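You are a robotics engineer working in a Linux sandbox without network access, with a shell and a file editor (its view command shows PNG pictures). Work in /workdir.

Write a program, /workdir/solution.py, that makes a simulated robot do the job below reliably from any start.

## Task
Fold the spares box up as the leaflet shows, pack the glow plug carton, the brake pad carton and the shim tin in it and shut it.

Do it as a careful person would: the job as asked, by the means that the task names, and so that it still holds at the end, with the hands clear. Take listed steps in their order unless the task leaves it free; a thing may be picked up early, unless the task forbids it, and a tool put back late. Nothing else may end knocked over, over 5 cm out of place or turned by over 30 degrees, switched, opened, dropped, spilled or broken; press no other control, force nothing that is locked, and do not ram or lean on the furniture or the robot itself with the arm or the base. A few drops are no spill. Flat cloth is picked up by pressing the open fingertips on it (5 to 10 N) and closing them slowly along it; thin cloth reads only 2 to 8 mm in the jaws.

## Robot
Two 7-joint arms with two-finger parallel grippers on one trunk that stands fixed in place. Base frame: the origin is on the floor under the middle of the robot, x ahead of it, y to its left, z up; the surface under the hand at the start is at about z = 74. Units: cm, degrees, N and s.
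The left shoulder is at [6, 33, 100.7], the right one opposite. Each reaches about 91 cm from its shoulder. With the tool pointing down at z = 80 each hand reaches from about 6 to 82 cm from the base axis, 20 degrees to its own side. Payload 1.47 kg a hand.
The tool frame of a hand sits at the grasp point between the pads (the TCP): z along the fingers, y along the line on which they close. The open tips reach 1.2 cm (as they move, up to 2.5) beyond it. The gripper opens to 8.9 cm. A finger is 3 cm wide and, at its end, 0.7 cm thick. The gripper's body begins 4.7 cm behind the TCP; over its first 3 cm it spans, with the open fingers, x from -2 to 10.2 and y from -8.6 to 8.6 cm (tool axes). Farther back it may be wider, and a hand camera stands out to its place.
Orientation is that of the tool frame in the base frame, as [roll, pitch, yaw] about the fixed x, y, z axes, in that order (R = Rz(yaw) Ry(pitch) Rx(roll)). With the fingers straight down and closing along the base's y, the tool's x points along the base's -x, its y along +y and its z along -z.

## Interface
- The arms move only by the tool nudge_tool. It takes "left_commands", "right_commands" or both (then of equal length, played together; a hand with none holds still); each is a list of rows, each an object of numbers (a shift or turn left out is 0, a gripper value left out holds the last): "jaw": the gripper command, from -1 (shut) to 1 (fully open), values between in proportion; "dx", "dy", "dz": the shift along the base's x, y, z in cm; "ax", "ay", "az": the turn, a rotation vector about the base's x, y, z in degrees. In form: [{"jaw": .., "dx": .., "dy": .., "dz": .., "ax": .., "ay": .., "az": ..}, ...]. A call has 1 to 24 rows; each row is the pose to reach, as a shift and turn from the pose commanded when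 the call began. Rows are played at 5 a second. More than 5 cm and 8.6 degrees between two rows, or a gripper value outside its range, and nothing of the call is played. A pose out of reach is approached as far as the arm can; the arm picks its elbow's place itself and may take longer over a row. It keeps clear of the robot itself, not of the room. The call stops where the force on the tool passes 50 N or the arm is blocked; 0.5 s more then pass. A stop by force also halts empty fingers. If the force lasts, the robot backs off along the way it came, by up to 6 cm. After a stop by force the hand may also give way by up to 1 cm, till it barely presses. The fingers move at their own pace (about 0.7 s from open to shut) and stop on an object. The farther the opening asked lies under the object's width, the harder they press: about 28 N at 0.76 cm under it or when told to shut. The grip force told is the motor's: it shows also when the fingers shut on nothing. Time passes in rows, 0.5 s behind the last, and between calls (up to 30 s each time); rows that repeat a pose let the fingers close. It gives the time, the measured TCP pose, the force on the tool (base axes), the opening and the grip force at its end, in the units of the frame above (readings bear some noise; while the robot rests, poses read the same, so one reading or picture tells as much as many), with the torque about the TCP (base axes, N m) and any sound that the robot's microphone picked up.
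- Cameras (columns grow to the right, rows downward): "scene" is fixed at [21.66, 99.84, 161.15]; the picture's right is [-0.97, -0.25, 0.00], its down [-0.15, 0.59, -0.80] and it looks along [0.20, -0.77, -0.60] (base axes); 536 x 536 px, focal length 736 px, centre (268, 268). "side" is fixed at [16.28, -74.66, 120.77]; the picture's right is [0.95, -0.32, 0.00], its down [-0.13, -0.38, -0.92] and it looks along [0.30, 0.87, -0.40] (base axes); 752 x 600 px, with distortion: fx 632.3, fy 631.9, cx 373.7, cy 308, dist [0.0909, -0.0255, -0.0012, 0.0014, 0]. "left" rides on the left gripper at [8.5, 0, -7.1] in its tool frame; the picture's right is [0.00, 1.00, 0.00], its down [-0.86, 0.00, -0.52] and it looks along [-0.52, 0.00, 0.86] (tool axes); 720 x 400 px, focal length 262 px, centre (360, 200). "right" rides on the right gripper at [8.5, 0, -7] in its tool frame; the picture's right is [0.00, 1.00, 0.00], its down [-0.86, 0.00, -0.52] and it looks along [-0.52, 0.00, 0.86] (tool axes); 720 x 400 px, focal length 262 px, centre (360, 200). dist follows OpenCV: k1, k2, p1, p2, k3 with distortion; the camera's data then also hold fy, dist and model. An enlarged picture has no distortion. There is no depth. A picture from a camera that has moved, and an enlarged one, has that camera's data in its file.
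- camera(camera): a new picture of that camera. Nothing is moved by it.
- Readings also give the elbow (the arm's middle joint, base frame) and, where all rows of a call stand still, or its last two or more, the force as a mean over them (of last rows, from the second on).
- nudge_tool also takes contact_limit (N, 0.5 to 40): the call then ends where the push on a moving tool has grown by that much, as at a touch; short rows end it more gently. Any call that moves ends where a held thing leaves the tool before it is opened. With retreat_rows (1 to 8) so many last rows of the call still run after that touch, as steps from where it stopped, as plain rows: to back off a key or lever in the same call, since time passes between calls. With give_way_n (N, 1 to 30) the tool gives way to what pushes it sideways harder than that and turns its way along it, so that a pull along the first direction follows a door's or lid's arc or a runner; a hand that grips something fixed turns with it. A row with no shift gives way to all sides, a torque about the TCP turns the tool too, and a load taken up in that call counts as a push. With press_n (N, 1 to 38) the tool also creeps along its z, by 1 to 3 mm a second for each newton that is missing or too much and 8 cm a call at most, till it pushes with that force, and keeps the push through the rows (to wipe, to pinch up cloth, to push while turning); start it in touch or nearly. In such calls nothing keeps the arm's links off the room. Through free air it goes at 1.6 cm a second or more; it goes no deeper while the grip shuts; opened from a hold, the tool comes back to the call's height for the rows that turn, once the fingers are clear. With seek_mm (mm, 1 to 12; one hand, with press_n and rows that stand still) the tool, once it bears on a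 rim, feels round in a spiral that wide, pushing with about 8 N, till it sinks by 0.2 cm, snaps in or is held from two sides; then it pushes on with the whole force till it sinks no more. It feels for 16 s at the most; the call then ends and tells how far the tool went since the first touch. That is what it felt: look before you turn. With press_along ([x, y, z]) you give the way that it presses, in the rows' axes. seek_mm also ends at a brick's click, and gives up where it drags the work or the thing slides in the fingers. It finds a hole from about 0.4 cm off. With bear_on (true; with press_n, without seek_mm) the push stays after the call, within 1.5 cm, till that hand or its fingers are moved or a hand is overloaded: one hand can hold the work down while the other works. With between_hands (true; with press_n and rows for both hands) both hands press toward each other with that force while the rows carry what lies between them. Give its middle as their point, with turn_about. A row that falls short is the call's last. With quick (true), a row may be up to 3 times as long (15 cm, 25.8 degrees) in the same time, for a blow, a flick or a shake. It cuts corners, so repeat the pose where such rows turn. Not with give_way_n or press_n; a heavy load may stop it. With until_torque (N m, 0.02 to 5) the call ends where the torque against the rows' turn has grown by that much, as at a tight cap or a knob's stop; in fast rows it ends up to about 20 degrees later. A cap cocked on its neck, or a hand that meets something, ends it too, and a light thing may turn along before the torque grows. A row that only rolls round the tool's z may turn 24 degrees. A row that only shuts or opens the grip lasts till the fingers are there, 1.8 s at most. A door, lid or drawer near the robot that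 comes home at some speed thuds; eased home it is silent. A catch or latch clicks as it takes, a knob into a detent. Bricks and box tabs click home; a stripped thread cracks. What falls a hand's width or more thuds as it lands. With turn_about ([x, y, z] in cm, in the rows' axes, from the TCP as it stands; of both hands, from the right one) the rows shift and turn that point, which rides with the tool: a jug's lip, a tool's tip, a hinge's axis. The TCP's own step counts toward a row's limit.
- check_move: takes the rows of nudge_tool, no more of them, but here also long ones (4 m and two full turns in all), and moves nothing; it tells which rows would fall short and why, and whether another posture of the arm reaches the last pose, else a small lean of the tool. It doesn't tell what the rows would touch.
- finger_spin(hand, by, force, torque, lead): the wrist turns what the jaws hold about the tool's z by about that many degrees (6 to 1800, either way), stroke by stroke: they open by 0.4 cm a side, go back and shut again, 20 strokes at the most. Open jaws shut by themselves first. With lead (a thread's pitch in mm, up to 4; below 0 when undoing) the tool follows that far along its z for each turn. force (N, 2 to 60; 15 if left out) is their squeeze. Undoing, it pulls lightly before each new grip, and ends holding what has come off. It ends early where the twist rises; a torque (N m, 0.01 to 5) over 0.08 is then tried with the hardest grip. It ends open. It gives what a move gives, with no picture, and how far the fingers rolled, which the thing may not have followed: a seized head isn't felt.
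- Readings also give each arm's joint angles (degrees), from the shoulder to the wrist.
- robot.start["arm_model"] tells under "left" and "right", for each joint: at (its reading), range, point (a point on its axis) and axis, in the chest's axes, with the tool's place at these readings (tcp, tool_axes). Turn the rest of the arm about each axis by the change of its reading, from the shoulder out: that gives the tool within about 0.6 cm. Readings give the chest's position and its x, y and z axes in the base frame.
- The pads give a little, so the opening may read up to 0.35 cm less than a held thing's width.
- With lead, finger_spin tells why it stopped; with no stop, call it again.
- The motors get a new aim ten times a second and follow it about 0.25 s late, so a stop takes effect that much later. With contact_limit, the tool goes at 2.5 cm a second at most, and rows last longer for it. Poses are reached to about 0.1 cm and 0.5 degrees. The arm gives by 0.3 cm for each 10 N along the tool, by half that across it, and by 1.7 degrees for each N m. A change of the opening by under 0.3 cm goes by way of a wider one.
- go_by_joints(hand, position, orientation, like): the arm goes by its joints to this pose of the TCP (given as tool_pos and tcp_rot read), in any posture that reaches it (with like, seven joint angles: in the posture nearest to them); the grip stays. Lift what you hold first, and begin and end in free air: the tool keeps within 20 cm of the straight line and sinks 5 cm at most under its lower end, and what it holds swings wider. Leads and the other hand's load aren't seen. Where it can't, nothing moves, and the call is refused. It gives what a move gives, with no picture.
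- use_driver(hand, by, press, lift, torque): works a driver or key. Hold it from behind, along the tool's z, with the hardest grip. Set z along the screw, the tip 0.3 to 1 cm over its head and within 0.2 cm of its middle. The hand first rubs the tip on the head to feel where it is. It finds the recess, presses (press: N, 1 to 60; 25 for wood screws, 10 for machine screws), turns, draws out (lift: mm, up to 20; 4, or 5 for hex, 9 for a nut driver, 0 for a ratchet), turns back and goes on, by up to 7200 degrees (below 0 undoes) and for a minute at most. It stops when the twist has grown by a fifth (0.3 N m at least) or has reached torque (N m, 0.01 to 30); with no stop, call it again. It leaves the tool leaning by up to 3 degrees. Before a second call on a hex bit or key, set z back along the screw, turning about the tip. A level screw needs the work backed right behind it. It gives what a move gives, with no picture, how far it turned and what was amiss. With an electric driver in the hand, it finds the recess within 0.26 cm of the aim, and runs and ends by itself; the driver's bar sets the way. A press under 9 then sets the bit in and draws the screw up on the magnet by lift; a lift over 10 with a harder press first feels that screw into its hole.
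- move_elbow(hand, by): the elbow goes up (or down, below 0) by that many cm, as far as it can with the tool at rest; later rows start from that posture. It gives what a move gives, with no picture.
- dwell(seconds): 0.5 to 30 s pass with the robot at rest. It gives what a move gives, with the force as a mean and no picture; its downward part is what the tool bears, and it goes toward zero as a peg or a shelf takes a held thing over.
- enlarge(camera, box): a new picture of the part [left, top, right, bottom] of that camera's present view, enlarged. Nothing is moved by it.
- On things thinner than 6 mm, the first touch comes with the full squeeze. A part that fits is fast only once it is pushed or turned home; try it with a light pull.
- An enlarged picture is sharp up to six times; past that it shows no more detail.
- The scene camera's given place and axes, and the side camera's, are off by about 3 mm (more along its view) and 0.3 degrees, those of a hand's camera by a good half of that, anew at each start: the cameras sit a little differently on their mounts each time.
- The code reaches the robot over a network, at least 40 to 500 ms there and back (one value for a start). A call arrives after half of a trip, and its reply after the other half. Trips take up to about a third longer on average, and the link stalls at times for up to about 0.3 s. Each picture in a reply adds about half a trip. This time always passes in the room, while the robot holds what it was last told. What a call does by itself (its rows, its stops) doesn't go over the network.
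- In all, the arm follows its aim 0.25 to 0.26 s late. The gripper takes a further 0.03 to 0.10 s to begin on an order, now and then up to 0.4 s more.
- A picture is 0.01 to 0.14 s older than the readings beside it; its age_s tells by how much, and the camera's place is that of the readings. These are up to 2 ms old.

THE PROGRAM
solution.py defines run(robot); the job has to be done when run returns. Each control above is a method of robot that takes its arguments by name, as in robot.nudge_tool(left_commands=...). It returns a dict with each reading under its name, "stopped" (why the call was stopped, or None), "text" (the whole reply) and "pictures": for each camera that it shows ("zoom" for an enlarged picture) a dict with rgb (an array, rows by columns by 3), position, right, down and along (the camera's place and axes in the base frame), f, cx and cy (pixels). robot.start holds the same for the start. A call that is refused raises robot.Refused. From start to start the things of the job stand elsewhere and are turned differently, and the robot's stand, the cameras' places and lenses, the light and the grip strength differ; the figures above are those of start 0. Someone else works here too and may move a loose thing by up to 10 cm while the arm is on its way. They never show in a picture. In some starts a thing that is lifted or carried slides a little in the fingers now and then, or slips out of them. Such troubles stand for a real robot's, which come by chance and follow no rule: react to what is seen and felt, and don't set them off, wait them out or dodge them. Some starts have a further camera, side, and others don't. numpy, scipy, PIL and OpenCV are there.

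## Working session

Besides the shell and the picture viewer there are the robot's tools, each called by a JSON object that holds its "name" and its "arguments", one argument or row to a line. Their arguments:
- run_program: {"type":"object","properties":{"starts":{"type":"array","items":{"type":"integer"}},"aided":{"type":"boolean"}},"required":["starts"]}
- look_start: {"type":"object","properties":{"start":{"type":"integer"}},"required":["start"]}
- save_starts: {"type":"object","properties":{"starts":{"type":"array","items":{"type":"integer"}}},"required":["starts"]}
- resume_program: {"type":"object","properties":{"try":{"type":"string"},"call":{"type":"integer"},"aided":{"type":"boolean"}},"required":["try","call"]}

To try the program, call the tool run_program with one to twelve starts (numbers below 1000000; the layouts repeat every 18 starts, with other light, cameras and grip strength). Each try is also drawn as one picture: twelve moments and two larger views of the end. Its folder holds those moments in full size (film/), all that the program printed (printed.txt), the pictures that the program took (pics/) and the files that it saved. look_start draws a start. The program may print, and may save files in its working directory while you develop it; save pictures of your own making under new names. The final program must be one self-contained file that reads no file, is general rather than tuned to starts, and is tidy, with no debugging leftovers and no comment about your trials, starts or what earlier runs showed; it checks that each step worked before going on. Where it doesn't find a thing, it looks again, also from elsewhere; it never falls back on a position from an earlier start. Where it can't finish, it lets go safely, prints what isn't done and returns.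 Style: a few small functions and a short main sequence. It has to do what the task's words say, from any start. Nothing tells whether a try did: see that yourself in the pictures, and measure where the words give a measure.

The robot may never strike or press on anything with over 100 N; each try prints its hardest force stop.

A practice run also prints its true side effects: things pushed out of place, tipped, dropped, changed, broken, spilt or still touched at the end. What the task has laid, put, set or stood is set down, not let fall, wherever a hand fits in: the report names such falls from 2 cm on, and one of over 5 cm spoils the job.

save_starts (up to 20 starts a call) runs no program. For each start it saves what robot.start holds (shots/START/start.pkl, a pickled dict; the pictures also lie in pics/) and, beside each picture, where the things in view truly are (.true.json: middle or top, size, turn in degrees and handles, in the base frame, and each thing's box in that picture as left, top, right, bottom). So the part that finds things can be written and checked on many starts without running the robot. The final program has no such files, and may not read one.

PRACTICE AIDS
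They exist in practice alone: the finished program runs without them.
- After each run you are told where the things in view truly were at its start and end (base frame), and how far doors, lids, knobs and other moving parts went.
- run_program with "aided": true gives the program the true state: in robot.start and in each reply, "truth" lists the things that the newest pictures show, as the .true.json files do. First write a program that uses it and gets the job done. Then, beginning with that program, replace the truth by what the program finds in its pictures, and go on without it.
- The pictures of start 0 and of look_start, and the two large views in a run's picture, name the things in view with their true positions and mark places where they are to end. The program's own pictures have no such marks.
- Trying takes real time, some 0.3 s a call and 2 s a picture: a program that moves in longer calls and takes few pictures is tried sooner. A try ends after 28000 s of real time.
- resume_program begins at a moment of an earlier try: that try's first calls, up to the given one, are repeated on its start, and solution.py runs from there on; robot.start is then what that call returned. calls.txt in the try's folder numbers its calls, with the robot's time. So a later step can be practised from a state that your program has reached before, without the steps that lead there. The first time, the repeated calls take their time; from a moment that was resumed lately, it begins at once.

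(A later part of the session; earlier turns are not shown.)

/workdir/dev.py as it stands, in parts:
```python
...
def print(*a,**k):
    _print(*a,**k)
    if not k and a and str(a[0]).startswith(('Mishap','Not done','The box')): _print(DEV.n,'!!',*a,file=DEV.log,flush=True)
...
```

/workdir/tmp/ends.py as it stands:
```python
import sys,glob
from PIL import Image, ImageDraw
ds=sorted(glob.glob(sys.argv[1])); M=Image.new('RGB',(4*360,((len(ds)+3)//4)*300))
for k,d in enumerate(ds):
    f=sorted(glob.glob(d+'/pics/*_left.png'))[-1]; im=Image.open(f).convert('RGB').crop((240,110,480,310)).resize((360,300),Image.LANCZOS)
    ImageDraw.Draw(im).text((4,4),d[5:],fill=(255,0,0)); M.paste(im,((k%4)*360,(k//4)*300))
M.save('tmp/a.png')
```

{"name": "run_program", "arguments": {
  "starts": [1212,1213,1214,1215,1216,1217]
}}

```text
start 1212: the program ran to its end; ended at 573 s after 281 calls; force stops 0; side effects: none; picture: runs/083_start1212/film.png
truly, at the start (base frame, cm): spares box middle [40.1, 2.2, 74.1], turned -113.0 degrees; glow plug carton middle [46.2, 20.2, 74.9], turned 123.0 degrees; spares box inside top [40.2, 2.1, 74.3], turned -113.0 degrees; brake pad carton middle [39.7, 20.4, 74.9], turned -98.0 degrees; shim tin middle [36.1, -19.5, 74.9], turned 100.0 degrees; spares box right back ear middle [44.7, -10.5, 74.1], turned to 0.0 degrees (shut 90.0, open 0.0); spares box left side middle [44.0, 11.2, 74.1], turned to 0.0 degrees (shut 90.0, open 0.0); spares box right lid wing middle [53.5, -13.3, 74.1], turned to 0.0 degrees (shut 90.0, open 0.0); spares box left front ear middle [35.2, 14.9, 74.1], turned to -0.0 degrees (shut 90.0, open 0.0); spares box right side middle [36.2, -6.8, 74.1], turned to 0.0 degrees (shut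 90.0, open 0.0); spares box back wall middle [48.6, -1.6, 74.1], turned to -0.0 degrees (shut 90.0, open 0.0); spares box left back ear middle [52.5, 7.5, 74.1], turned to 0.0 degrees (shut 90.0, open 0.0); spares box lid middle [56.7, -5.1, 74.1], turned to 0.0 degrees (shut 90.0, open 0.0); spares box right front ear middle [27.4, -3.0, 74.1], turned to -0.0 degrees (shut 90.0, open 0.0); spares box lid flap middle [64.4, -8.4, 74.1], turned to 0.0 degrees (shut 90.0, open 0.0); spares box front wall middle [31.5, 5.9, 74.1], turned to -0.0 degrees (shut 90.0, open 0.0)
truly, at the end (base frame, cm): spares box middle [45.8, 1.9, 74.1], turned -92.0 degrees; glow plug carton middle [43.0, -1.2, 75.2], turned 88.0 degrees; spares box inside top [46.0, 1.9, 74.3], turned -92.0 degrees; brake pad carton middle [44.4, 5.7, 75.2], turned 178.0 degrees; shim tin middle [49.3, 1.7, 75.2], turned 112.0 degrees; sealed bearing middle [51.5, -42.0, 74.4], turned -90.0 degrees; sealed bearing middle [51.5, -48.0, 74.4], turned -90.0 degrees; sealed bearing middle [57.5, -42.0, 74.4], turned -90.0 degrees; sealed bearing middle [57.5, -48.0, 74.4], turned -90.0 degrees; spares box left side middle [46.0, 9.6, 76.3], turned to 89.2 degrees (shut 90.0, open 0.0); spares box left lid wing middle [46.4, 9.2, 76.8], turned to 87.3 degrees (shut 90.0, open 0.0); spares box left front ear middle [39.1, 7.1, 76.3], turned to 89.5 degrees (shut 90.0, open 0.0); spares box right side middle [45.6, -5.8, 76.3], turned to 89.2 degrees (shut 90.0, open 0.0); spares box right lid wing middle [45.9, -5.4, 76.8], turned to 87.3 degrees (shut 90.0, open 0.0); spares box wall top middle [39.0, 2.1, 78.5], turned to 89.5 degrees (shut 90.0, open 0.0)
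truly, parts that move: spares box right back ear turns from 90 (shut) to 0 (open) degrees: 0 at the start, -27.9 to 164 on the way, 89.4 at the end; spares box left side turns from 90 (shut) to 0 (open) degrees: 0 at the start, 0 to 146.7 on the way, 89.2 at the end; spares box right lid wing turns from 90 (shut) to 0 (open) degrees: 0 at the start, -0.2 to 96.3 on the way, 87.3 at the end; spares box left front ear turns from 90 (shut) to 0 (open) degrees: -0 at the start, -28.5 to 161.9 on the way, 89.5 at the end; spares box right side turns from 90 (shut) to 0 (open) degrees: 0 at the start, 0 to 146.3 on the way, 89.2 at the end; spares box back wall turns from 90 (shut) to 0 (open) degrees: -0 at the start, -0.9 to 90.6 on the way, 88.7 at the end; spares box left back ear turns from 90 (shut) to 0 (open) degrees: 0 at the start, -28.5 to 163.5 on the way, 89.4 at the end; spares box lid turns from 90 (shut) to 0 (open) degrees: 0 at the start, -0.2 to 91.5 on the way, 91.5 at the end
The box is packed and shut.

start 1213: the program ran to its end; ended at 643 s after 279 calls; force stops 0; side effects: none; picture: runs/083_start1213/film.png
truly, at the start (base frame, cm): spares box middle [42.6, -8.4, 74.1], turned -106.0 degrees; glow plug carton middle [41.4, 12.8, 74.9], turned -34.0 degrees; spares box inside top [42.8, -8.4, 74.3], turned -106.0 degrees; brake pad carton middle [24.2, 13.1, 74.9], turned 51.0 degrees; shim tin middle [43.2, -28.2, 74.9], turned -26.0 degrees; spares box right side middle [39.9, -17.8, 74.1], turned to 0.0 degrees (shut 90.0, open 0.0); spares box right back ear middle [48.8, -20.3, 74.1], turned to 0.0 degrees (shut 90.0, open 0.0); spares box left front ear middle [36.1, 3.7, 74.1], turned to -0.0 degrees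 (shut 90.0, open 0.0); spares box left side middle [45.3, 1.1, 74.1], turned to 0.0 degrees (shut 90.0, open 0.0); spares box right front ear middle [30.8, -15.2, 74.1], turned to -0.0 degrees (shut 90.0, open 0.0); spares box back wall middle [51.6, -10.9, 74.1], turned to -0.0 degrees (shut 90.0, open 0.0); spares box right lid wing middle [57.9, -21.9, 74.1], turned to 0.0 degrees (shut 90.0, open 0.0); spares box front wall middle [33.6, -5.8, 74.1], turned to -0.0 degrees (shut 90.0, open 0.0); spares box left back ear middle [54.2, -1.5, 74.1], turned to 0.0 degrees (shut 90.0, open 0.0); spares box wall top middle [31.2, -5.1, 74.1], turned to -0.0 degrees (shut 90.0, open 0.0); spares box lid middle [60.0, -13.3, 74.1], turned to 0.0 degrees (shut 90.0, open 0.0)
truly, at the end (base frame, cm): spares box middle [45.8, -0.4, 74.1], turned -93.0 degrees; glow plug carton middle [43.8, -4.3, 75.2], turned -3.0 degrees; spares box inside top [46.0, -0.4, 74.3], turned -93.0 degrees; brake pad carton middle [44.4, 3.8, 75.2], turned -4.0 degrees; shim tin middle [48.9, -0.4, 75.2], turned -14.0 degrees; sealed bearing middle [51.5, -47.0, 74.4], turned -90.0 degrees; sealed bearing middle [51.5, -53.0, 74.4], turned -90.0 degrees; sealed bearing middle [57.5, -47.0, 74.4], turned -90.0 degrees; sealed bearing middle [57.5, -53.0, 74.4], turned -90.0 degrees; input shaft middle [66.0, -45.5, 78.3], turned -90.0 degrees; spares box right side middle [45.3, -8.1, 76.3], turned to 89.1 degrees (shut 90.0, open 0.0); spares box right lid wing middle [45.6, -7.7, 76.8], turned to 87.3 degrees (shut 90.0, open 0.0); geared output shaft middle [66.0, -52.5, 77.3], turned -90.0 degrees; spares box left side middle [46.3, 7.3, 76.3], turned to 89.1 degrees (shut 90.0, open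 0.0); spares box left lid wing middle [46.5, 6.8, 76.8], turned to 87.3 degrees (shut 90.0, open 0.0); spares box right front ear middle [38.7, -5.0, 76.3], turned to 89.5 degrees (shut 90.0, open 0.0)
truly, parts that move: spares box right side turns from 90 (shut) to 0 (open) degrees: 0 at the start, 0 to 144 on the way, 89.1 at the end; spares box right back ear turns from 90 (shut) to 0 (open) degrees: 0 at the start, -22.5 to 162.9 on the way, 89.9 at the end; spares box left front ear turns from 90 (shut) to 0 (open) degrees: -0 at the start, -25.9 to 161.4 on the way, 89.5 at the end; spares box left side turns from 90 (shut) to 0 (open) degrees: 0 at the start, 0 to 145.3 on the way, 89.1 at the end; spares box right front ear turns from 90 (shut) to 0 (open) degrees: -0 at the start, -22.5 to 164 on the way, 89.5 at the end; spares box back wall turns from 90 (shut) to 0 (open) degrees: -0 at the start, -0.8 to 90.6 on the way, 89.7 at the end; spares box right lid wing turns from 90 (shut) to 0 (open) degrees: 0 at the start, 0 to 92.3 on the way, 87.3 at the end; spares box front wall turns from 90 (shut) to 0 (open) degrees: -0 at the start, -0.2 to 90.7 on the way, 89.4 at the end
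The box is packed and shut.

start 1214: the program ran to its end; ended at 625 s after 292 calls; force stops 0; side effects: none; picture: runs/083_start1214/film.png
truly, at the start (base frame, cm): spares box middle [43.7, -0.2, 74.1], turned -122.0 degrees; glow plug carton middle [36.6, 19.8, 74.9], turned -143.0 degrees; spares box inside top [43.8, -0.3, 74.3], turned -122.0 degrees; brake pad carton middle [53.0, 16.1, 74.9], turned 157.0 degrees; shim tin middle [32.6, -19.6, 74.9], turned 176.0 degrees; spares box left front ear middle [40.7, 13.1, 74.1], turned to -0.0 degrees (shut 90.0, open 0.0); spares box left side middle [48.9, 8.1, 74.1], turned to 0.0 degrees (shut 90.0, open 0.0); spares box left back ear middle [56.7, 3.2, 74.1], turned to 0.0 degrees (shut 90.0, open 0.0); spares box front wall middle [35.8, 4.7, 74.1], turned to -0.0 degrees (shut 90.0, open 0.0); spares box wall top middle [33.6, 6.0, 74.1], turned to -0.0 degrees (shut 90.0, open 0.0); spares box inner wall middle [31.6, 7.3, 74.1], turned to 0.0 degrees (shut 90.0, open 0.0); spares box right back ear middle [46.4, -13.4, 74.1], turned to 0.0 degrees (shut 90.0, open 0.0); spares box right side middle [38.5, -8.6, 74.1], turned to 0.0 degrees (shut 90.0, open 0.0); spares box back wall middle [51.6, -5.1, 74.1], turned to -0.0 degrees (shut 90.0, open 0.0); spares box right lid wing middle [54.7, -17.4, 74.1], turned to 0.0 degrees (shut 90.0, open 0.0); spares box left lid wing middle [64.0, -2.4, 74.1], turned to 0.0 degrees (shut 90.0, open 0.0)
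truly, at the end (base frame, cm): spares box middle [46.2, -0.6, 74.1], turned -94.0 degrees; glow plug carton middle [43.7, -4.6, 75.2], turned 176.0 degrees; spares box inside top [46.3, -0.6, 74.3], turned -94.0 degrees; brake pad carton middle [44.7, 3.5, 75.2], turned 176.0 degrees; shim tin middle [49.3, -0.5, 75.2], turned -174.0 degrees; sealed bearing middle [51.5, -42.0, 74.4], turned -90.0 degrees; sealed bearing middle [51.5, -48.0, 74.4], turned -90.0 degrees; sealed bearing middle [57.5, -42.0, 74.4], turned -90.0 degrees; sealed bearing middle [57.5, -48.0, 74.4], turned -90.0 degrees; input shaft middle [66.0, -40.5, 78.3], turned -90.0 degrees; geared output shaft middle [66.0, -47.5, 77.3], turned -90.0 degrees; spares box right side middle [45.7, -8.2, 76.3], turned to 89.1 degrees (shut 90.0, open 0.0); spares box right lid wing middle [46.0, -7.9, 76.8], turned to 87.3 degrees (shut 90.0, open 0.0); spares box left side middle [46.7, 7.1, 76.3], turned to 89.1 degrees (shut 90.0, open 0.0); spares box left lid wing middle [46.9, 6.7, 76.8], turned to 87.3 degrees (shut 90.0, open 0.0); spares box right front ear middle [39.0, -5.1, 76.3], turned to 89.5 degrees (shut 90.0, open 0.0)
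truly, parts that move: spares box left front ear turns from 90 (shut) to 0 (open) degrees: -0 at the start, -27.9 to 160.1 on the way, 89.5 at the end; spares box left side turns from 90 (shut) to 0 (open) degrees: 0 at the start, 0 to 146.3 on the way, 89.1 at the end; spares box left back ear turns from 90 (shut) to 0 (open) degrees: 0 at the start, -27.9 to 163 on the way, 90.7 at the end; spares box front wall turns from 90 (shut) to 0 (open) degrees: -0 at the start, -0.2 to 90.7 on the way, 89.3 at the end; spares box wall top turns from 90 (shut) to 0 (open) degrees: -0 at the start, -0 to 90.7 on the way, 89.3 at the end; spares box inner wall turns from 90 (shut) to 0 (open) degrees: 0 at the start, 0 to 109.8 on the way, 90.3 at the end; spares box right back ear turns from 90 (shut) to 0 (open) degrees: 0 at the start, -26.5 to 163.1 on the way, 89.5 at the end; spares box right side turns from 90 (shut) to 0 (open) degrees: 0 at the start, 0 to 145.5 on the way, 89.1 at the end
The box is packed and shut.

start 1215: the program ran to its end; ended at 584 s after 281 calls; force stops 0; side effects: none; picture: runs/083_start1215/film.png
truly, at the start (base frame, cm): spares box middle [44.0, -1.6, 74.1], turned -107.0 degrees; glow plug carton middle [36.7, 16.4, 74.9], turned 78.0 degrees; spares box inside top [44.2, -1.6, 74.3], turned -107.0 degrees; brake pad carton middle [25.0, 17.3, 74.9], turned -140.0 degrees; shim tin middle [45.2, -19.7, 74.9], turned 20.0 degrees; spares box right side middle [41.2, -11.0, 74.1], turned to 0.0 degrees (shut 90.0, open 0.0); spares box left front ear middle [37.7, 10.5, 74.1], turned to -0.0 degrees (shut 90.0, open 0.0); spares box right back ear middle [50.1, -13.6, 74.1], turned to 0.0 degrees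 (shut 90.0, open 0.0); spares box left side middle [46.9, 7.8, 74.1], turned to 0.0 degrees (shut 90.0, open 0.0); spares box back wall middle [53.0, -4.2, 74.1], turned to -0.0 degrees (shut 90.0, open 0.0); spares box right front ear middle [32.1, -8.2, 74.1], turned to -0.0 degrees (shut 90.0, open 0.0); spares box right lid wing middle [59.2, -15.3, 74.1], turned to 0.0 degrees (shut 90.0, open 0.0); spares box front wall middle [35.1, 1.1, 74.1], turned to -0.0 degrees (shut 90.0, open 0.0); spares box wall top middle [32.7, 1.8, 74.1], turned to -0.0 degrees (shut 90.0, open 0.0); spares box lid middle [61.4, -6.8, 74.1], turned to 0.0 degrees (shut 90.0, open 0.0); spares box left back ear middle [55.7, 5.2, 74.1], turned to 0.0 degrees (shut 90.0, open 0.0)
truly, at the end (base frame, cm): spares box middle [46.0, -0.1, 74.1], turned -92.0 degrees; glow plug carton middle [43.8, -4.1, 75.2], turned -2.0 degrees; spares box inside top [46.1, -0.1, 74.3], turned -92.0 degrees; brake pad carton middle [44.5, 4.0, 75.2], turned 177.0 degrees; shim tin middle [49.0, 0.1, 75.2], turned 32.0 degrees; sealed bearing middle [51.5, -42.0, 74.4], turned -90.0 degrees; sealed bearing middle [51.5, -48.0, 74.4], turned -90.0 degrees; sealed bearing middle [57.5, -42.0, 74.4], turned -90.0 degrees; sealed bearing middle [57.5, -48.0, 74.4], turned -90.0 degrees; input shaft middle [66.0, -40.5, 78.3], turned -90.0 degrees; geared output shaft middle [66.0, -47.5, 77.3], turned -90.0 degrees; spares box right side middle [45.6, -7.8, 76.3], turned to 89.1 degrees (shut 90.0, open 0.0); spares box right lid wing middle [45.9, -7.4, 76.8], turned to 87.3 degrees (shut 90.0, open 0.0); spares box left side middle [46.3, 7.6, 76.3], turned to 89.1 degrees (shut 90.0, open 0.0);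 spares box left lid wing middle [46.5, 7.1, 76.8], turned to 87.3 degrees (shut 90.0, open 0.0); spares box left front ear middle [39.3, 5.1, 76.3], turned to 89.5 degrees (shut 90.0, open 0.0)
truly, parts that move: spares box right side turns from 90 (shut) to 0 (open) degrees: 0 at the start, 0 to 145.7 on the way, 89.1 at the end; spares box left front ear turns from 90 (shut) to 0 (open) degrees: -0 at the start, -29.4 to 162.2 on the way, 89.5 at the end; spares box right back ear turns from 90 (shut) to 0 (open) degrees: 0 at the start, -27.2 to 162.2 on the way, 89.7 at the end; spares box left side turns from 90 (shut) to 0 (open) degrees: 0 at the start, 0 to 146.9 on the way, 89.1 at the end; spares box back wall turns from 90 (shut) to 0 (open) degrees: -0 at the start, -0.8 to 90.6 on the way, 89.8 at the end; spares box right front ear turns from 90 (shut) to 0 (open) degrees: -0 at the start, -27.2 to 163 on the way, 89.5 at the end; spares box right lid wing turns from 90 (shut) to 0 (open) degrees: 0 at the start, 0 to 93.1 on the way, 87.3 at the end; spares box front wall turns from 90 (shut) to 0 (open) degrees: -0 at the start, -0.3 to 90.7 on the way, 89.3 at the end
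The box is packed and shut.

start 1216: the program ran to its end; ended at 633 s after 291 calls; force stops 0; side effects: none; picture: runs/083_start1216/film.png
truly, at the start (base frame, cm): spares box middle [56.0, -3.8, 74.1], turned -55.0 degrees; glow plug carton middle [38.5, 7.5, 74.9], turned 39.0 degrees; spares box inside top [56.2, -3.7, 74.3], turned -55.0 degrees; brake pad carton middle [57.1, 17.7, 74.9], turned 5.0 degrees; shim tin middle [63.3, -23.8, 74.9], turned -104.0 degrees; spares box right front ear middle [53.9, -17.4, 74.1], turned to -0.0 degrees (shut 90.0, open 0.0); spares box left side middle [50.3, 4.2, 74.1], turned to 0.0 degrees (shut 90.0, open 0.0); spares box left back ear middle [57.9, 9.5, 74.1], turned to 0.0 degrees (shut 90.0, open 0.0); spares box left front ear middle [42.6, -1.4, 74.1], turned to -0.0 degrees (shut 90.0, open 0.0); spares box right side middle [61.7, -11.8, 74.1], turned to 0.0 degrees (shut 90.0, open 0.0); spares box inner wall middle [44.4, -12.1, 74.1], turned to 0.0 degrees (shut 90.0, open 0.0); spares box left lid wing middle [65.9, 14.0, 74.1], turned to 0.0 degrees (shut 90.0, open 0.0); spares box wall top middle [46.4, -10.7, 74.1], turned to -0.0 degrees (shut 90.0, open 0.0); spares box front wall middle [48.4, -9.3, 74.1], turned to -0.0 degrees (shut 90.0, open 0.0); spares box back wall middle [63.6, 1.6, 74.1], turned to -0.0 degrees (shut 90.0, open 0.0); spares box right back ear middle [69.3, -6.4, 74.1], turned to 0.0 degrees (shut 90.0, open 0.0)
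truly, at the end (base frame, cm): spares box middle [45.9, -0.1, 74.1], turned -86.0 degrees; glow plug carton middle [44.2, -4.2, 75.2], turned 3.0 degrees; spares box inside top [46.1, -0.1, 74.3], turned -86.0 degrees; brake pad carton middle [44.0, 3.6, 75.2], turned 4.0 degrees; shim tin middle [49.4, -0.3, 75.2], turned -86.0 degrees; spares box left side middle [45.4, 7.5, 76.3], turned to 89.1 degrees (shut 90.0, open 0.0); spares box left lid wing middle [45.7, 7.2, 76.8], turned to 87.3 degrees (shut 90.0, open 0.0); spares box right side middle [46.4, -7.8, 76.3], turned to 89.1 degrees (shut 90.0, open 0.0); spares box right lid wing middle [46.7, -7.4, 76.8], turned to 87.3 degrees (shut 90.0, open 0.0); spares box right front ear middle [39.4, -5.6, 76.3], turned to 89.5 degrees (shut 90.0, open 0.0); spares box left front ear middle [38.7, 4.4, 76.3], turned to 89.5 degrees (shut 90.0, open 0.0)
truly, parts that move: spares box right front ear turns from 90 (shut) to 0 (open) degrees: -0 at the start, -48.4 to 162.4 on the way, 89.5 at the end; spares box left side turns from 90 (shut) to 0 (open) degrees: 0 at the start, 0 to 141.2 on the way, 89.1 at the end; spares box left back ear turns from 90 (shut) to 0 (open) degrees: 0 at the start, -14.2 to 163.1 on the way, 90 at the end; spares box left front ear turns from 90 (shut) to 0 (open) degrees: -0 at the start, -14.2 to 162.1 on the way, 89.5 at the end; spares box right side turns from 90 (shut) to 0 (open) degrees: 0 at the start, 0 to 151.5 on the way, 89.1 at the end; spares box inner wall turns from 90 (shut) to 0 (open) degrees: 0 at the start, 0 to 110 on the way, 90.7 at the end; spares box left lid wing turns from 90 (shut) to 0 (open) degrees: 0 at the start, 0 to 87.3 on the way, 87.3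 at the end; spares box wall top turns from 90 (shut) to 0 (open) degrees: -0 at the start, -0 to 89.2 on the way, 89.2 at the end
The box is packed and shut.

start 1217: the program ran to its end; ended at 623 s after 308 calls; force stops 0; side effects: none; picture: runs/083_start1217/film.png
truly, at the start (base frame, cm): spares box middle [35.7, 14.0, 74.1], turned -96.0 degrees; glow plug carton middle [31.9, 30.1, 74.9], turned 97.0 degrees; spares box inside top [35.9, 13.9, 74.3], turned -96.0 degrees; brake pad carton middle [56.6, 28.6, 74.9], turned 116.0 degrees; shim tin middle [41.3, -12.0, 74.9], turned -27.0 degrees; spares box right back ear middle [43.9, 3.2, 74.1], turned to 0.0 degrees (shut 90.0, open 0.0); spares box right lid wing middle [53.0, 3.2, 74.1], turned to 0.0 degrees (shut 90.0, open 0.0); spares box right side middle [34.6, 4.2, 74.1], turned to 0.0 degrees (shut 90.0, open 0.0); spares box back wall middle [45.0, 13.0, 74.1], turned to -0.0 degrees (shut 90.0, open 0.0); spares box left side middle [36.7, 23.7, 74.1], turned to 0.0 degrees (shut 90.0, open 0.0); spares box lid middle [53.7, 12.0, 74.1], turned to -0.0 degrees (shut 90.0, open 0.0); spares box left front ear middle [27.2, 24.7, 74.1], turned to -0.0 degrees (shut 90.0, open 0.0); spares box left back ear middle [45.9, 22.7, 74.1], turned to 0.0 degrees (shut 90.0, open 0.0); spares box lid flap middle [62.0, 11.2, 74.1], turned to 0.0 degrees (shut 90.0, open 0.0); spares box right front ear middle [25.2, 5.2, 74.1], turned to -0.0 degrees (shut 90.0, open 0.0); spares box left lid wing middle [54.9, 20.8, 74.1], turned to 0.0 degrees (shut 90.0, open 0.0)
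truly, at the end (base frame, cm): spares box middle [45.8, 3.2, 74.1], turned -90.0 degrees; glow plug carton middle [44.0, -0.4, 75.2], turned 0.0 degrees; spares box inside top [46.0, 3.2, 74.3], turned -90.0 degrees; brake pad carton middle [44.0, 7.4, 75.2], turned 180.0 degrees; shim tin middle [48.9, 3.4, 75.2], turned -13.0 degrees; sealed bearing middle [56.5, -38.0, 74.4], turned -90.0 degrees; sealed bearing middle [56.5, -32.0, 74.4], turned -90.0 degrees; sealed bearing middle [62.5, -38.0, 74.4], turned -90.0 degrees; sealed bearing middle [62.5, -32.0, 74.4], turned -90.0 degrees; spares box left side middle [45.8, 10.9, 76.3], turned to 89.2 degrees (shut 90.0, open 0.0); spares box left lid wing middle [46.1, 10.5, 76.8], turned to 87.3 degrees (shut 90.0, open 0.0); spares box left front ear middle [39.0, 8.2, 76.3], turned to 89.5 degrees (shut 90.0, open 0.0); spares box wall top middle [38.9, 3.2, 78.5], turned to 89.5 degrees (shut 90.0, open 0.0); geared output shaft middle [71.0, -37.5, 77.3], turned -90.0 degrees; spares box left back ear middle [52.6, 8.4, 76.3], turned to 89.5 degrees (shut 90.0, open 0.0); input shaft middle [71.0, -30.5, 78.3], turned -90.0 degrees
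truly, parts that move: spares box right back ear turns from 90 (shut) to 0 (open) degrees: 0 at the start, -27 to 162.8 on the way, 89.6 at the end; spares box right lid wing turns from 90 (shut) to 0 (open) degrees: 0 at the start, -0.7 to 98.1 on the way, 87.3 at the end; spares box right side turns from 90 (shut) to 0 (open) degrees: 0 at the start, 0 to 145.6 on the way, 89.2 at the end; spares box back wall turns from 90 (shut) to 0 (open) degrees: -0 at the start, -0.9 to 90.6 on the way, 89.1 at the end; spares box left side turns from 90 (shut) to 0 (open) degrees: 0 at the start, 0 to 146.4 on the way, 89.2 at the end; spares box lid turns from 90 (shut) to 0 (open) degrees: -0 at the start, -0.2 to 91.2 on the way, 91.2 at the end; spares box left front ear turns from 90 (shut) to 0 (open) degrees: -0 at the start, -27.9 to 165.2 on the way, 89.5 at the end; spares box left back ear turns from 90 (shut) to 0 (open) degrees: 0 at the start, -27.9 to 164.7 on the way, 89.5 at the end
The box is packed and shut.
```

```bash
cd /workdir && cmp solution.py tmp/solution_082.py && echo same && python3 tmp/ends.py 'runs/083_*' && for d in runs/083_*; do echo "== $d"; cat $d/printed.txt; done
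```

```text
same
== runs/083_start1212
The box is packed and shut.
== runs/083_start1213
The box is packed and shut.
== runs/083_start1214
The box is packed and shut.
== runs/083_start1215
The box is packed and shut.
== runs/083_start1216
The box is packed and shut.
== runs/083_start1217
The box is packed and shut.
```

View /workdir/tmp/a.png

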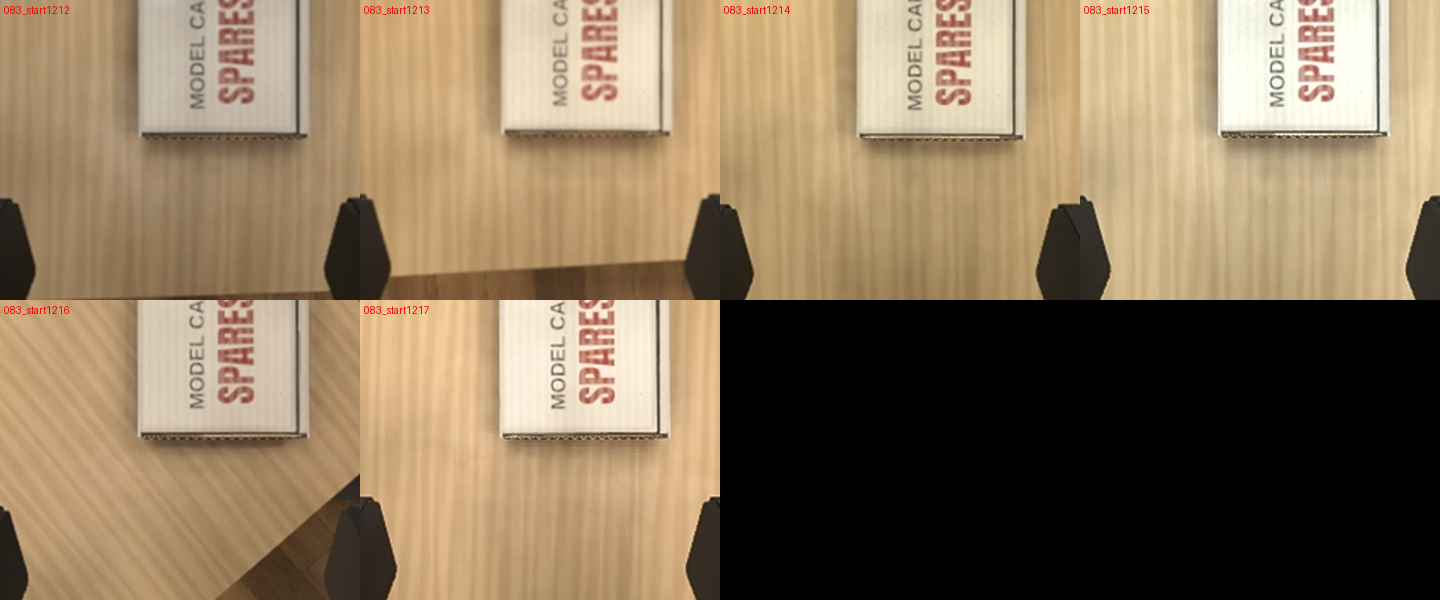

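```bash
cd /workdir && ls tmp/*.py | head -50; ls runs/083_start1217; head -c 1500 runs/083_start1217/calls.txt; echo; for d in runs/083_* runs/082_*; do echo "$d $(wc -l < $d/calls.txt) $(grep -ci 'slip\|left the\|leaves\|thud' $d/calls.txt)"; done
```

```text
tmp/chroma.py
tmp/crop_items.py
tmp/e1.py
tmp/e2.py
tmp/e3.py
tmp/e4.py
tmp/ed.py
tmp/edge.py
tmp/ends.py
tmp/evalfolds.py
tmp/evalplan.py
tmp/flapstat.py
tmp/hue.py
tmp/kin.py
tmp/last_exp.py
tmp/lastlooks.py
tmp/lay.py
tmp/lay2.py
tmp/lifts.py
tmp/lifts2.py
tmp/m.py
tmp/mid.py
tmp/p1.py
tmp/p2.py
tmp/plantest.py
tmp/re1094.py
tmp/reach.py
tmp/relook.py
tmp/shifttest.py
tmp/showlook.py
tmp/solution_079.py
tmp/solution_082.py
tmp/t1.py
tmp/tint.py
tmp/vt.py
tmp/vt2.py
tmp/vt3.py
tmp/vt4.py
tmp/vt5.py
tmp/vt6.py
calls.txt
film
film.png
pics
printed.txt
solution.py
1 2.8 s go_by_joints
2 6.2 s go_by_joints
3 14.9 s nudge_tool
4 15.0 s camera
5 15.3 s camera
6 19.6 s nudge_tool
7 19.7 s camera
8 19.9 s camera
9 26.7 s nudge_tool
10 28.9 s nudge_tool
11 30.3 s nudge_tool
12 32.1 s nudge_tool
13 33.0 s nudge_tool
14 36.8 s nudge_tool
15 36.9 s camera
16 37.1 s camera
17 40.3 s nudge_tool
18 40.4 s camera
19 40.6 s camera
20 42.1 s nudge_tool
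21 43.8 s nudge_tool
22 45.2 s nudge_tool
23 46.6 s nudge_tool
24 48.0 s nudge_tool
25 48.1 s camera
26 48.3 s camera
27 53.0 s nudge_tool
28 53.9 s nudge_tool
29 55.7 s nudge_tool
30 56.7 s nudge_tool
31 59.0 s nudge_tool
32 60.4 s nudge_tool
33 64.8 s nudge_tool
34 66.4 s nudge_tool
35 67.6 s nudge_tool
36 71.6 s nudge_tool
37 72.6 s nudge_tool
38 73.6 s nudge_tool
39 86.2 s dwell
40 88.0 s nudge_tool
41 91.8 s nudge_tool
42 91.9 s camera
43 92.1 s camera
44 93.3 s nudge_tool
45 95.3 s nudge_tool
46 95.4 s camera
47 95.5 s camera
48 97.4 s nudge_tool
49 99.0 s nudge_tool
50 100.4 s nudge_tool
51 101.8 s nudge_tool
52 103.2 s nudge_tool
53 103.3 s camera
54 103.5 s camera
55 108.2 s nudge_tool
56 109.0 s nudge_tool
57 110.8 s nudge_tool
58 111.8 s nudge_tool
59 114.0 s nudge_tool
60 115.6 s nudge_tool
61 120.0 s nudge_tool
62 121.6 s nudge_tool
63 122.8 s nudge_tool
64 126.8 s nudge_tool
65 127.9 s nudge_tool
66 128.9 s nudge_tool
67 141.5 s dwell
68 143.6 s nudge_tool
69 147.4 s nudge_tool
70 147.5 s camera
71 147.7 s camera
72 152.3 s nudge_tool
73 155.9 s nudge_tool
74 157.7 s nudge_tool
75 159.3 s
runs/083_start1212 281 0
runs/083_start1213 279 0
runs/083_start1214 292 0
runs/083_start1215 281 0
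runs/083_start1216 291 0
runs/083_start1217 308 0
runs/082_start1206 277 0
runs/082_start1207 299 0
runs/082_start1208 280 0
runs/082_start1209 281 0
runs/082_start1210 280 0
runs/082_start1211 286 0
runs/082_start1218 299 0
runs/082_start1219 281 0
runs/082_start1220 278 0
runs/082_start1221 293 0
runs/082_start1222 285 0
runs/082_start1223 303 0
```

```bash
cd /workdir && sed -n '/^def run/,$p' solution.py; grep -n "^def \|^class " solution.py | wc -l
```

```text
def run(robot):
    arms = Arms(robot)
    box = Box(arms)
    undone = list(itertools.dropwhile(lambda step: attempt(arms, box, *step[1:]), STEPS))
    attempt(arms, box, stand_back, None)
    print("Not done: " + ", ".join(name for name, _, _ in undone) if undone else "The box is packed and shut.")
85
```

```bash
cd /workdir && python3 - <<'E'
import glob
m={'nudge_tool':'n','camera':'c','go_by_joints':'J','dwell':'D','check_move':'k','enlarge':'e','move_elbow':'E'}
for d in sorted(glob.glob('runs/083_*'))+['runs/082_start1206','runs/082_start1221','runs/082_start1218','runs/082_start1223']:
    s=''.join(m.get(l.split()[3],'?') for l in open(d+'/calls.txt') if len(l.split())>3)
    import re
    s=re.sub(r'n+',lambda x:str(len(x.group())),s).replace('cc','|')
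    print(d[5:],s)
E
sed -n '/^def attempt/,/^def run/p' solution.py; sed -n '/^STEPS/,/^]/p' solution.py | head -30
```

```text
083_start1212 JJ1|1|1|5|12D2|2|5|14D2|3D4D2|2|5|3D4D2|10|4D4D19|1|7D6|2c8|3c8|2c8|7|10|4|4J1J1|10|10|4|5|3
083_start1213 JJ1|1|1|5|13D2|2|5|13D2|3D4D2|2|5|3D4D2|9|4D4D19|1|7D6|2c8|2c8|2c8|7|10|4|4J1J1|10|10|4|5|3
083_start1214 JJ1|1|1|5|9|12D2|2|5|14D2|3D4D2|2|5|3D4D2|10|4D4D20|1|7D6|2c8|2c8|2c8|7|10|4|4J1J1|10|10|4|5|3
083_start1215 JJ1|1|1|5|13D2|2|5|14D2|3D4D2|2|5|3D4D2|10|4D4D19|1|7D6|2c8|2c8|2c8|7|10|4|4J1J1|10|10|4|5|3
083_start1216 JJ1|1|1|5|12D2|2|5|14D2|4D2|3D4D2|2|5|3D4D2|11|4D4D20|1|7D6|2c8|2c8|2c8|7|10|4|4J1J1|10|10|4|5|3
083_start1217 JJ1|1|6|1|5|12D2|2|5|12D2|3D4D2|2|5|3D4D2|8|1|5|11|4D4D20|1|7D6|3c8|2c8|2c8|7|10|4|4J1J1|10|9|4|5|3
082_start1206 JJ1|1|1|5|12D2|2|5|13D2|3D4D2|2|5|3D4D2|9|4D4D18|1|7D6|2c8|2c8|2c8|7|10|4|4J1J1|10|10|4|5|3
082_start1221 JJ1|1|1|5|12D2|2|5|13D2|3D4D2|2|5|3D4D2|10|4D4D21|1|7D6|2c8|2c8|2c7|2c8|7|10|4|4J1J1|10|10|4|5|3
082_start1218 JJ1|1|1|5|12D2|2|5|14D2|3D4D2|2|5|3D4D2|10|4D4D9|17|1|7D6|3JJ1|3c8|3c8|2c8|7|10|4|4J1J1|10|10|4|5|3
082_start1223 JJ1|1|1|5|13D2|2|5|15D2|3D4D2|2|5|3D4D2|8|1|5|10|4D4D18|1|7D6|2c8|2c8|3c9|7|10|4|4J1J1|10|10|4|5|3
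def attempt(arms, box, step, folds):
    """Take a step; after a mishap let go, look at the box and go on from what is seen. True if the step is done."""
    for again in range(6):
        try:
            if again:
                box.holder = None
                arms.let_go()
                if folds:
                    arms.rest()
                    box.survey(*folds)
            step(arms, box)
            return True
        except (Failed, arms.robot.Refused) as mishap:
            print("Mishap:", mishap)
    return False


def stand_back(arms, box):
    arms.let_go()
    arms.travel({h: park(box, h) for h in HANDS}, over=24)


def run(robot):
STEPS = (
    ("find the blank", find_blank, None),
    ("fold the tray", fold_tray, (FRONT_FOLDS, *SIDE_FOLDS.values(), FRONT_FOLDS)),
    ("raise the back wall", raise_back, (LID_FOLDS, *TAB_FOLDS)),
    ("pack the spares", pack, (LID_FOLDS,)),
    ("bring the box round", bring_round, (LID_FOLDS,)),
    ("shut the lid", shut, (LID_FOLDS, *TAB_FOLDS)),
)


def attempt(arms, box, step, folds):
    """Take a step; after a mishap let go, look at the box and go on from what is seen. True if the step is done."""
    for again in range(6):
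        try:
            if again:
                box.holder = None
                arms.let_go()
                if folds:
                    arms.rest()
                    box.survey(*folds)
            step(arms, box)
            return True
        except (Failed, arms.robot.Refused) as mishap:
            print("Mishap:", mishap)
    return False


def stand_back(arms, box):
    arms.let_go()
    arms.travel({h: park(box, h) for h in HANDS}, over=24)
```

View /workdir/runs/083_start1217/film.png

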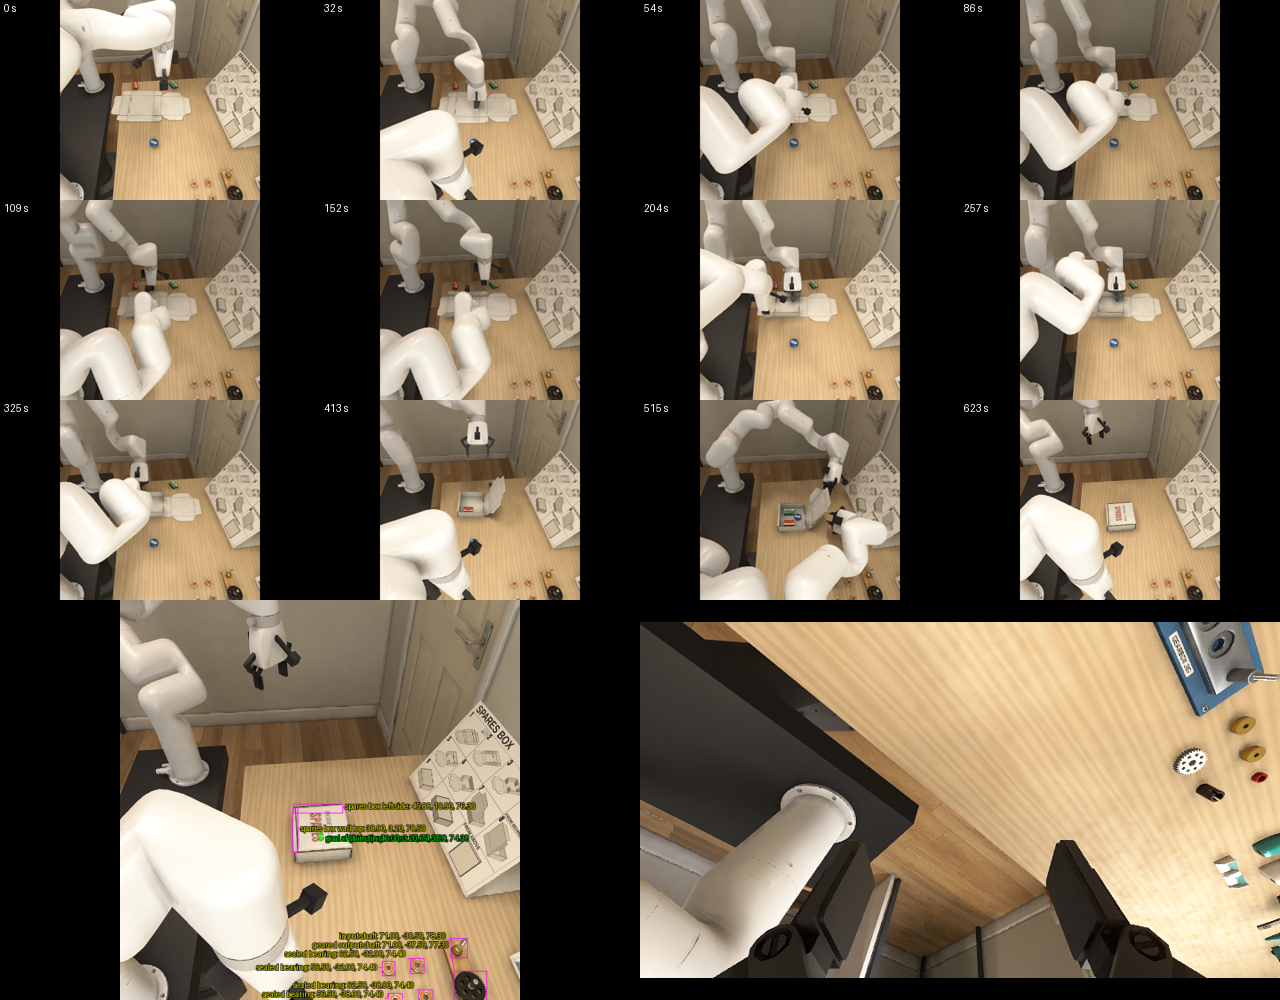

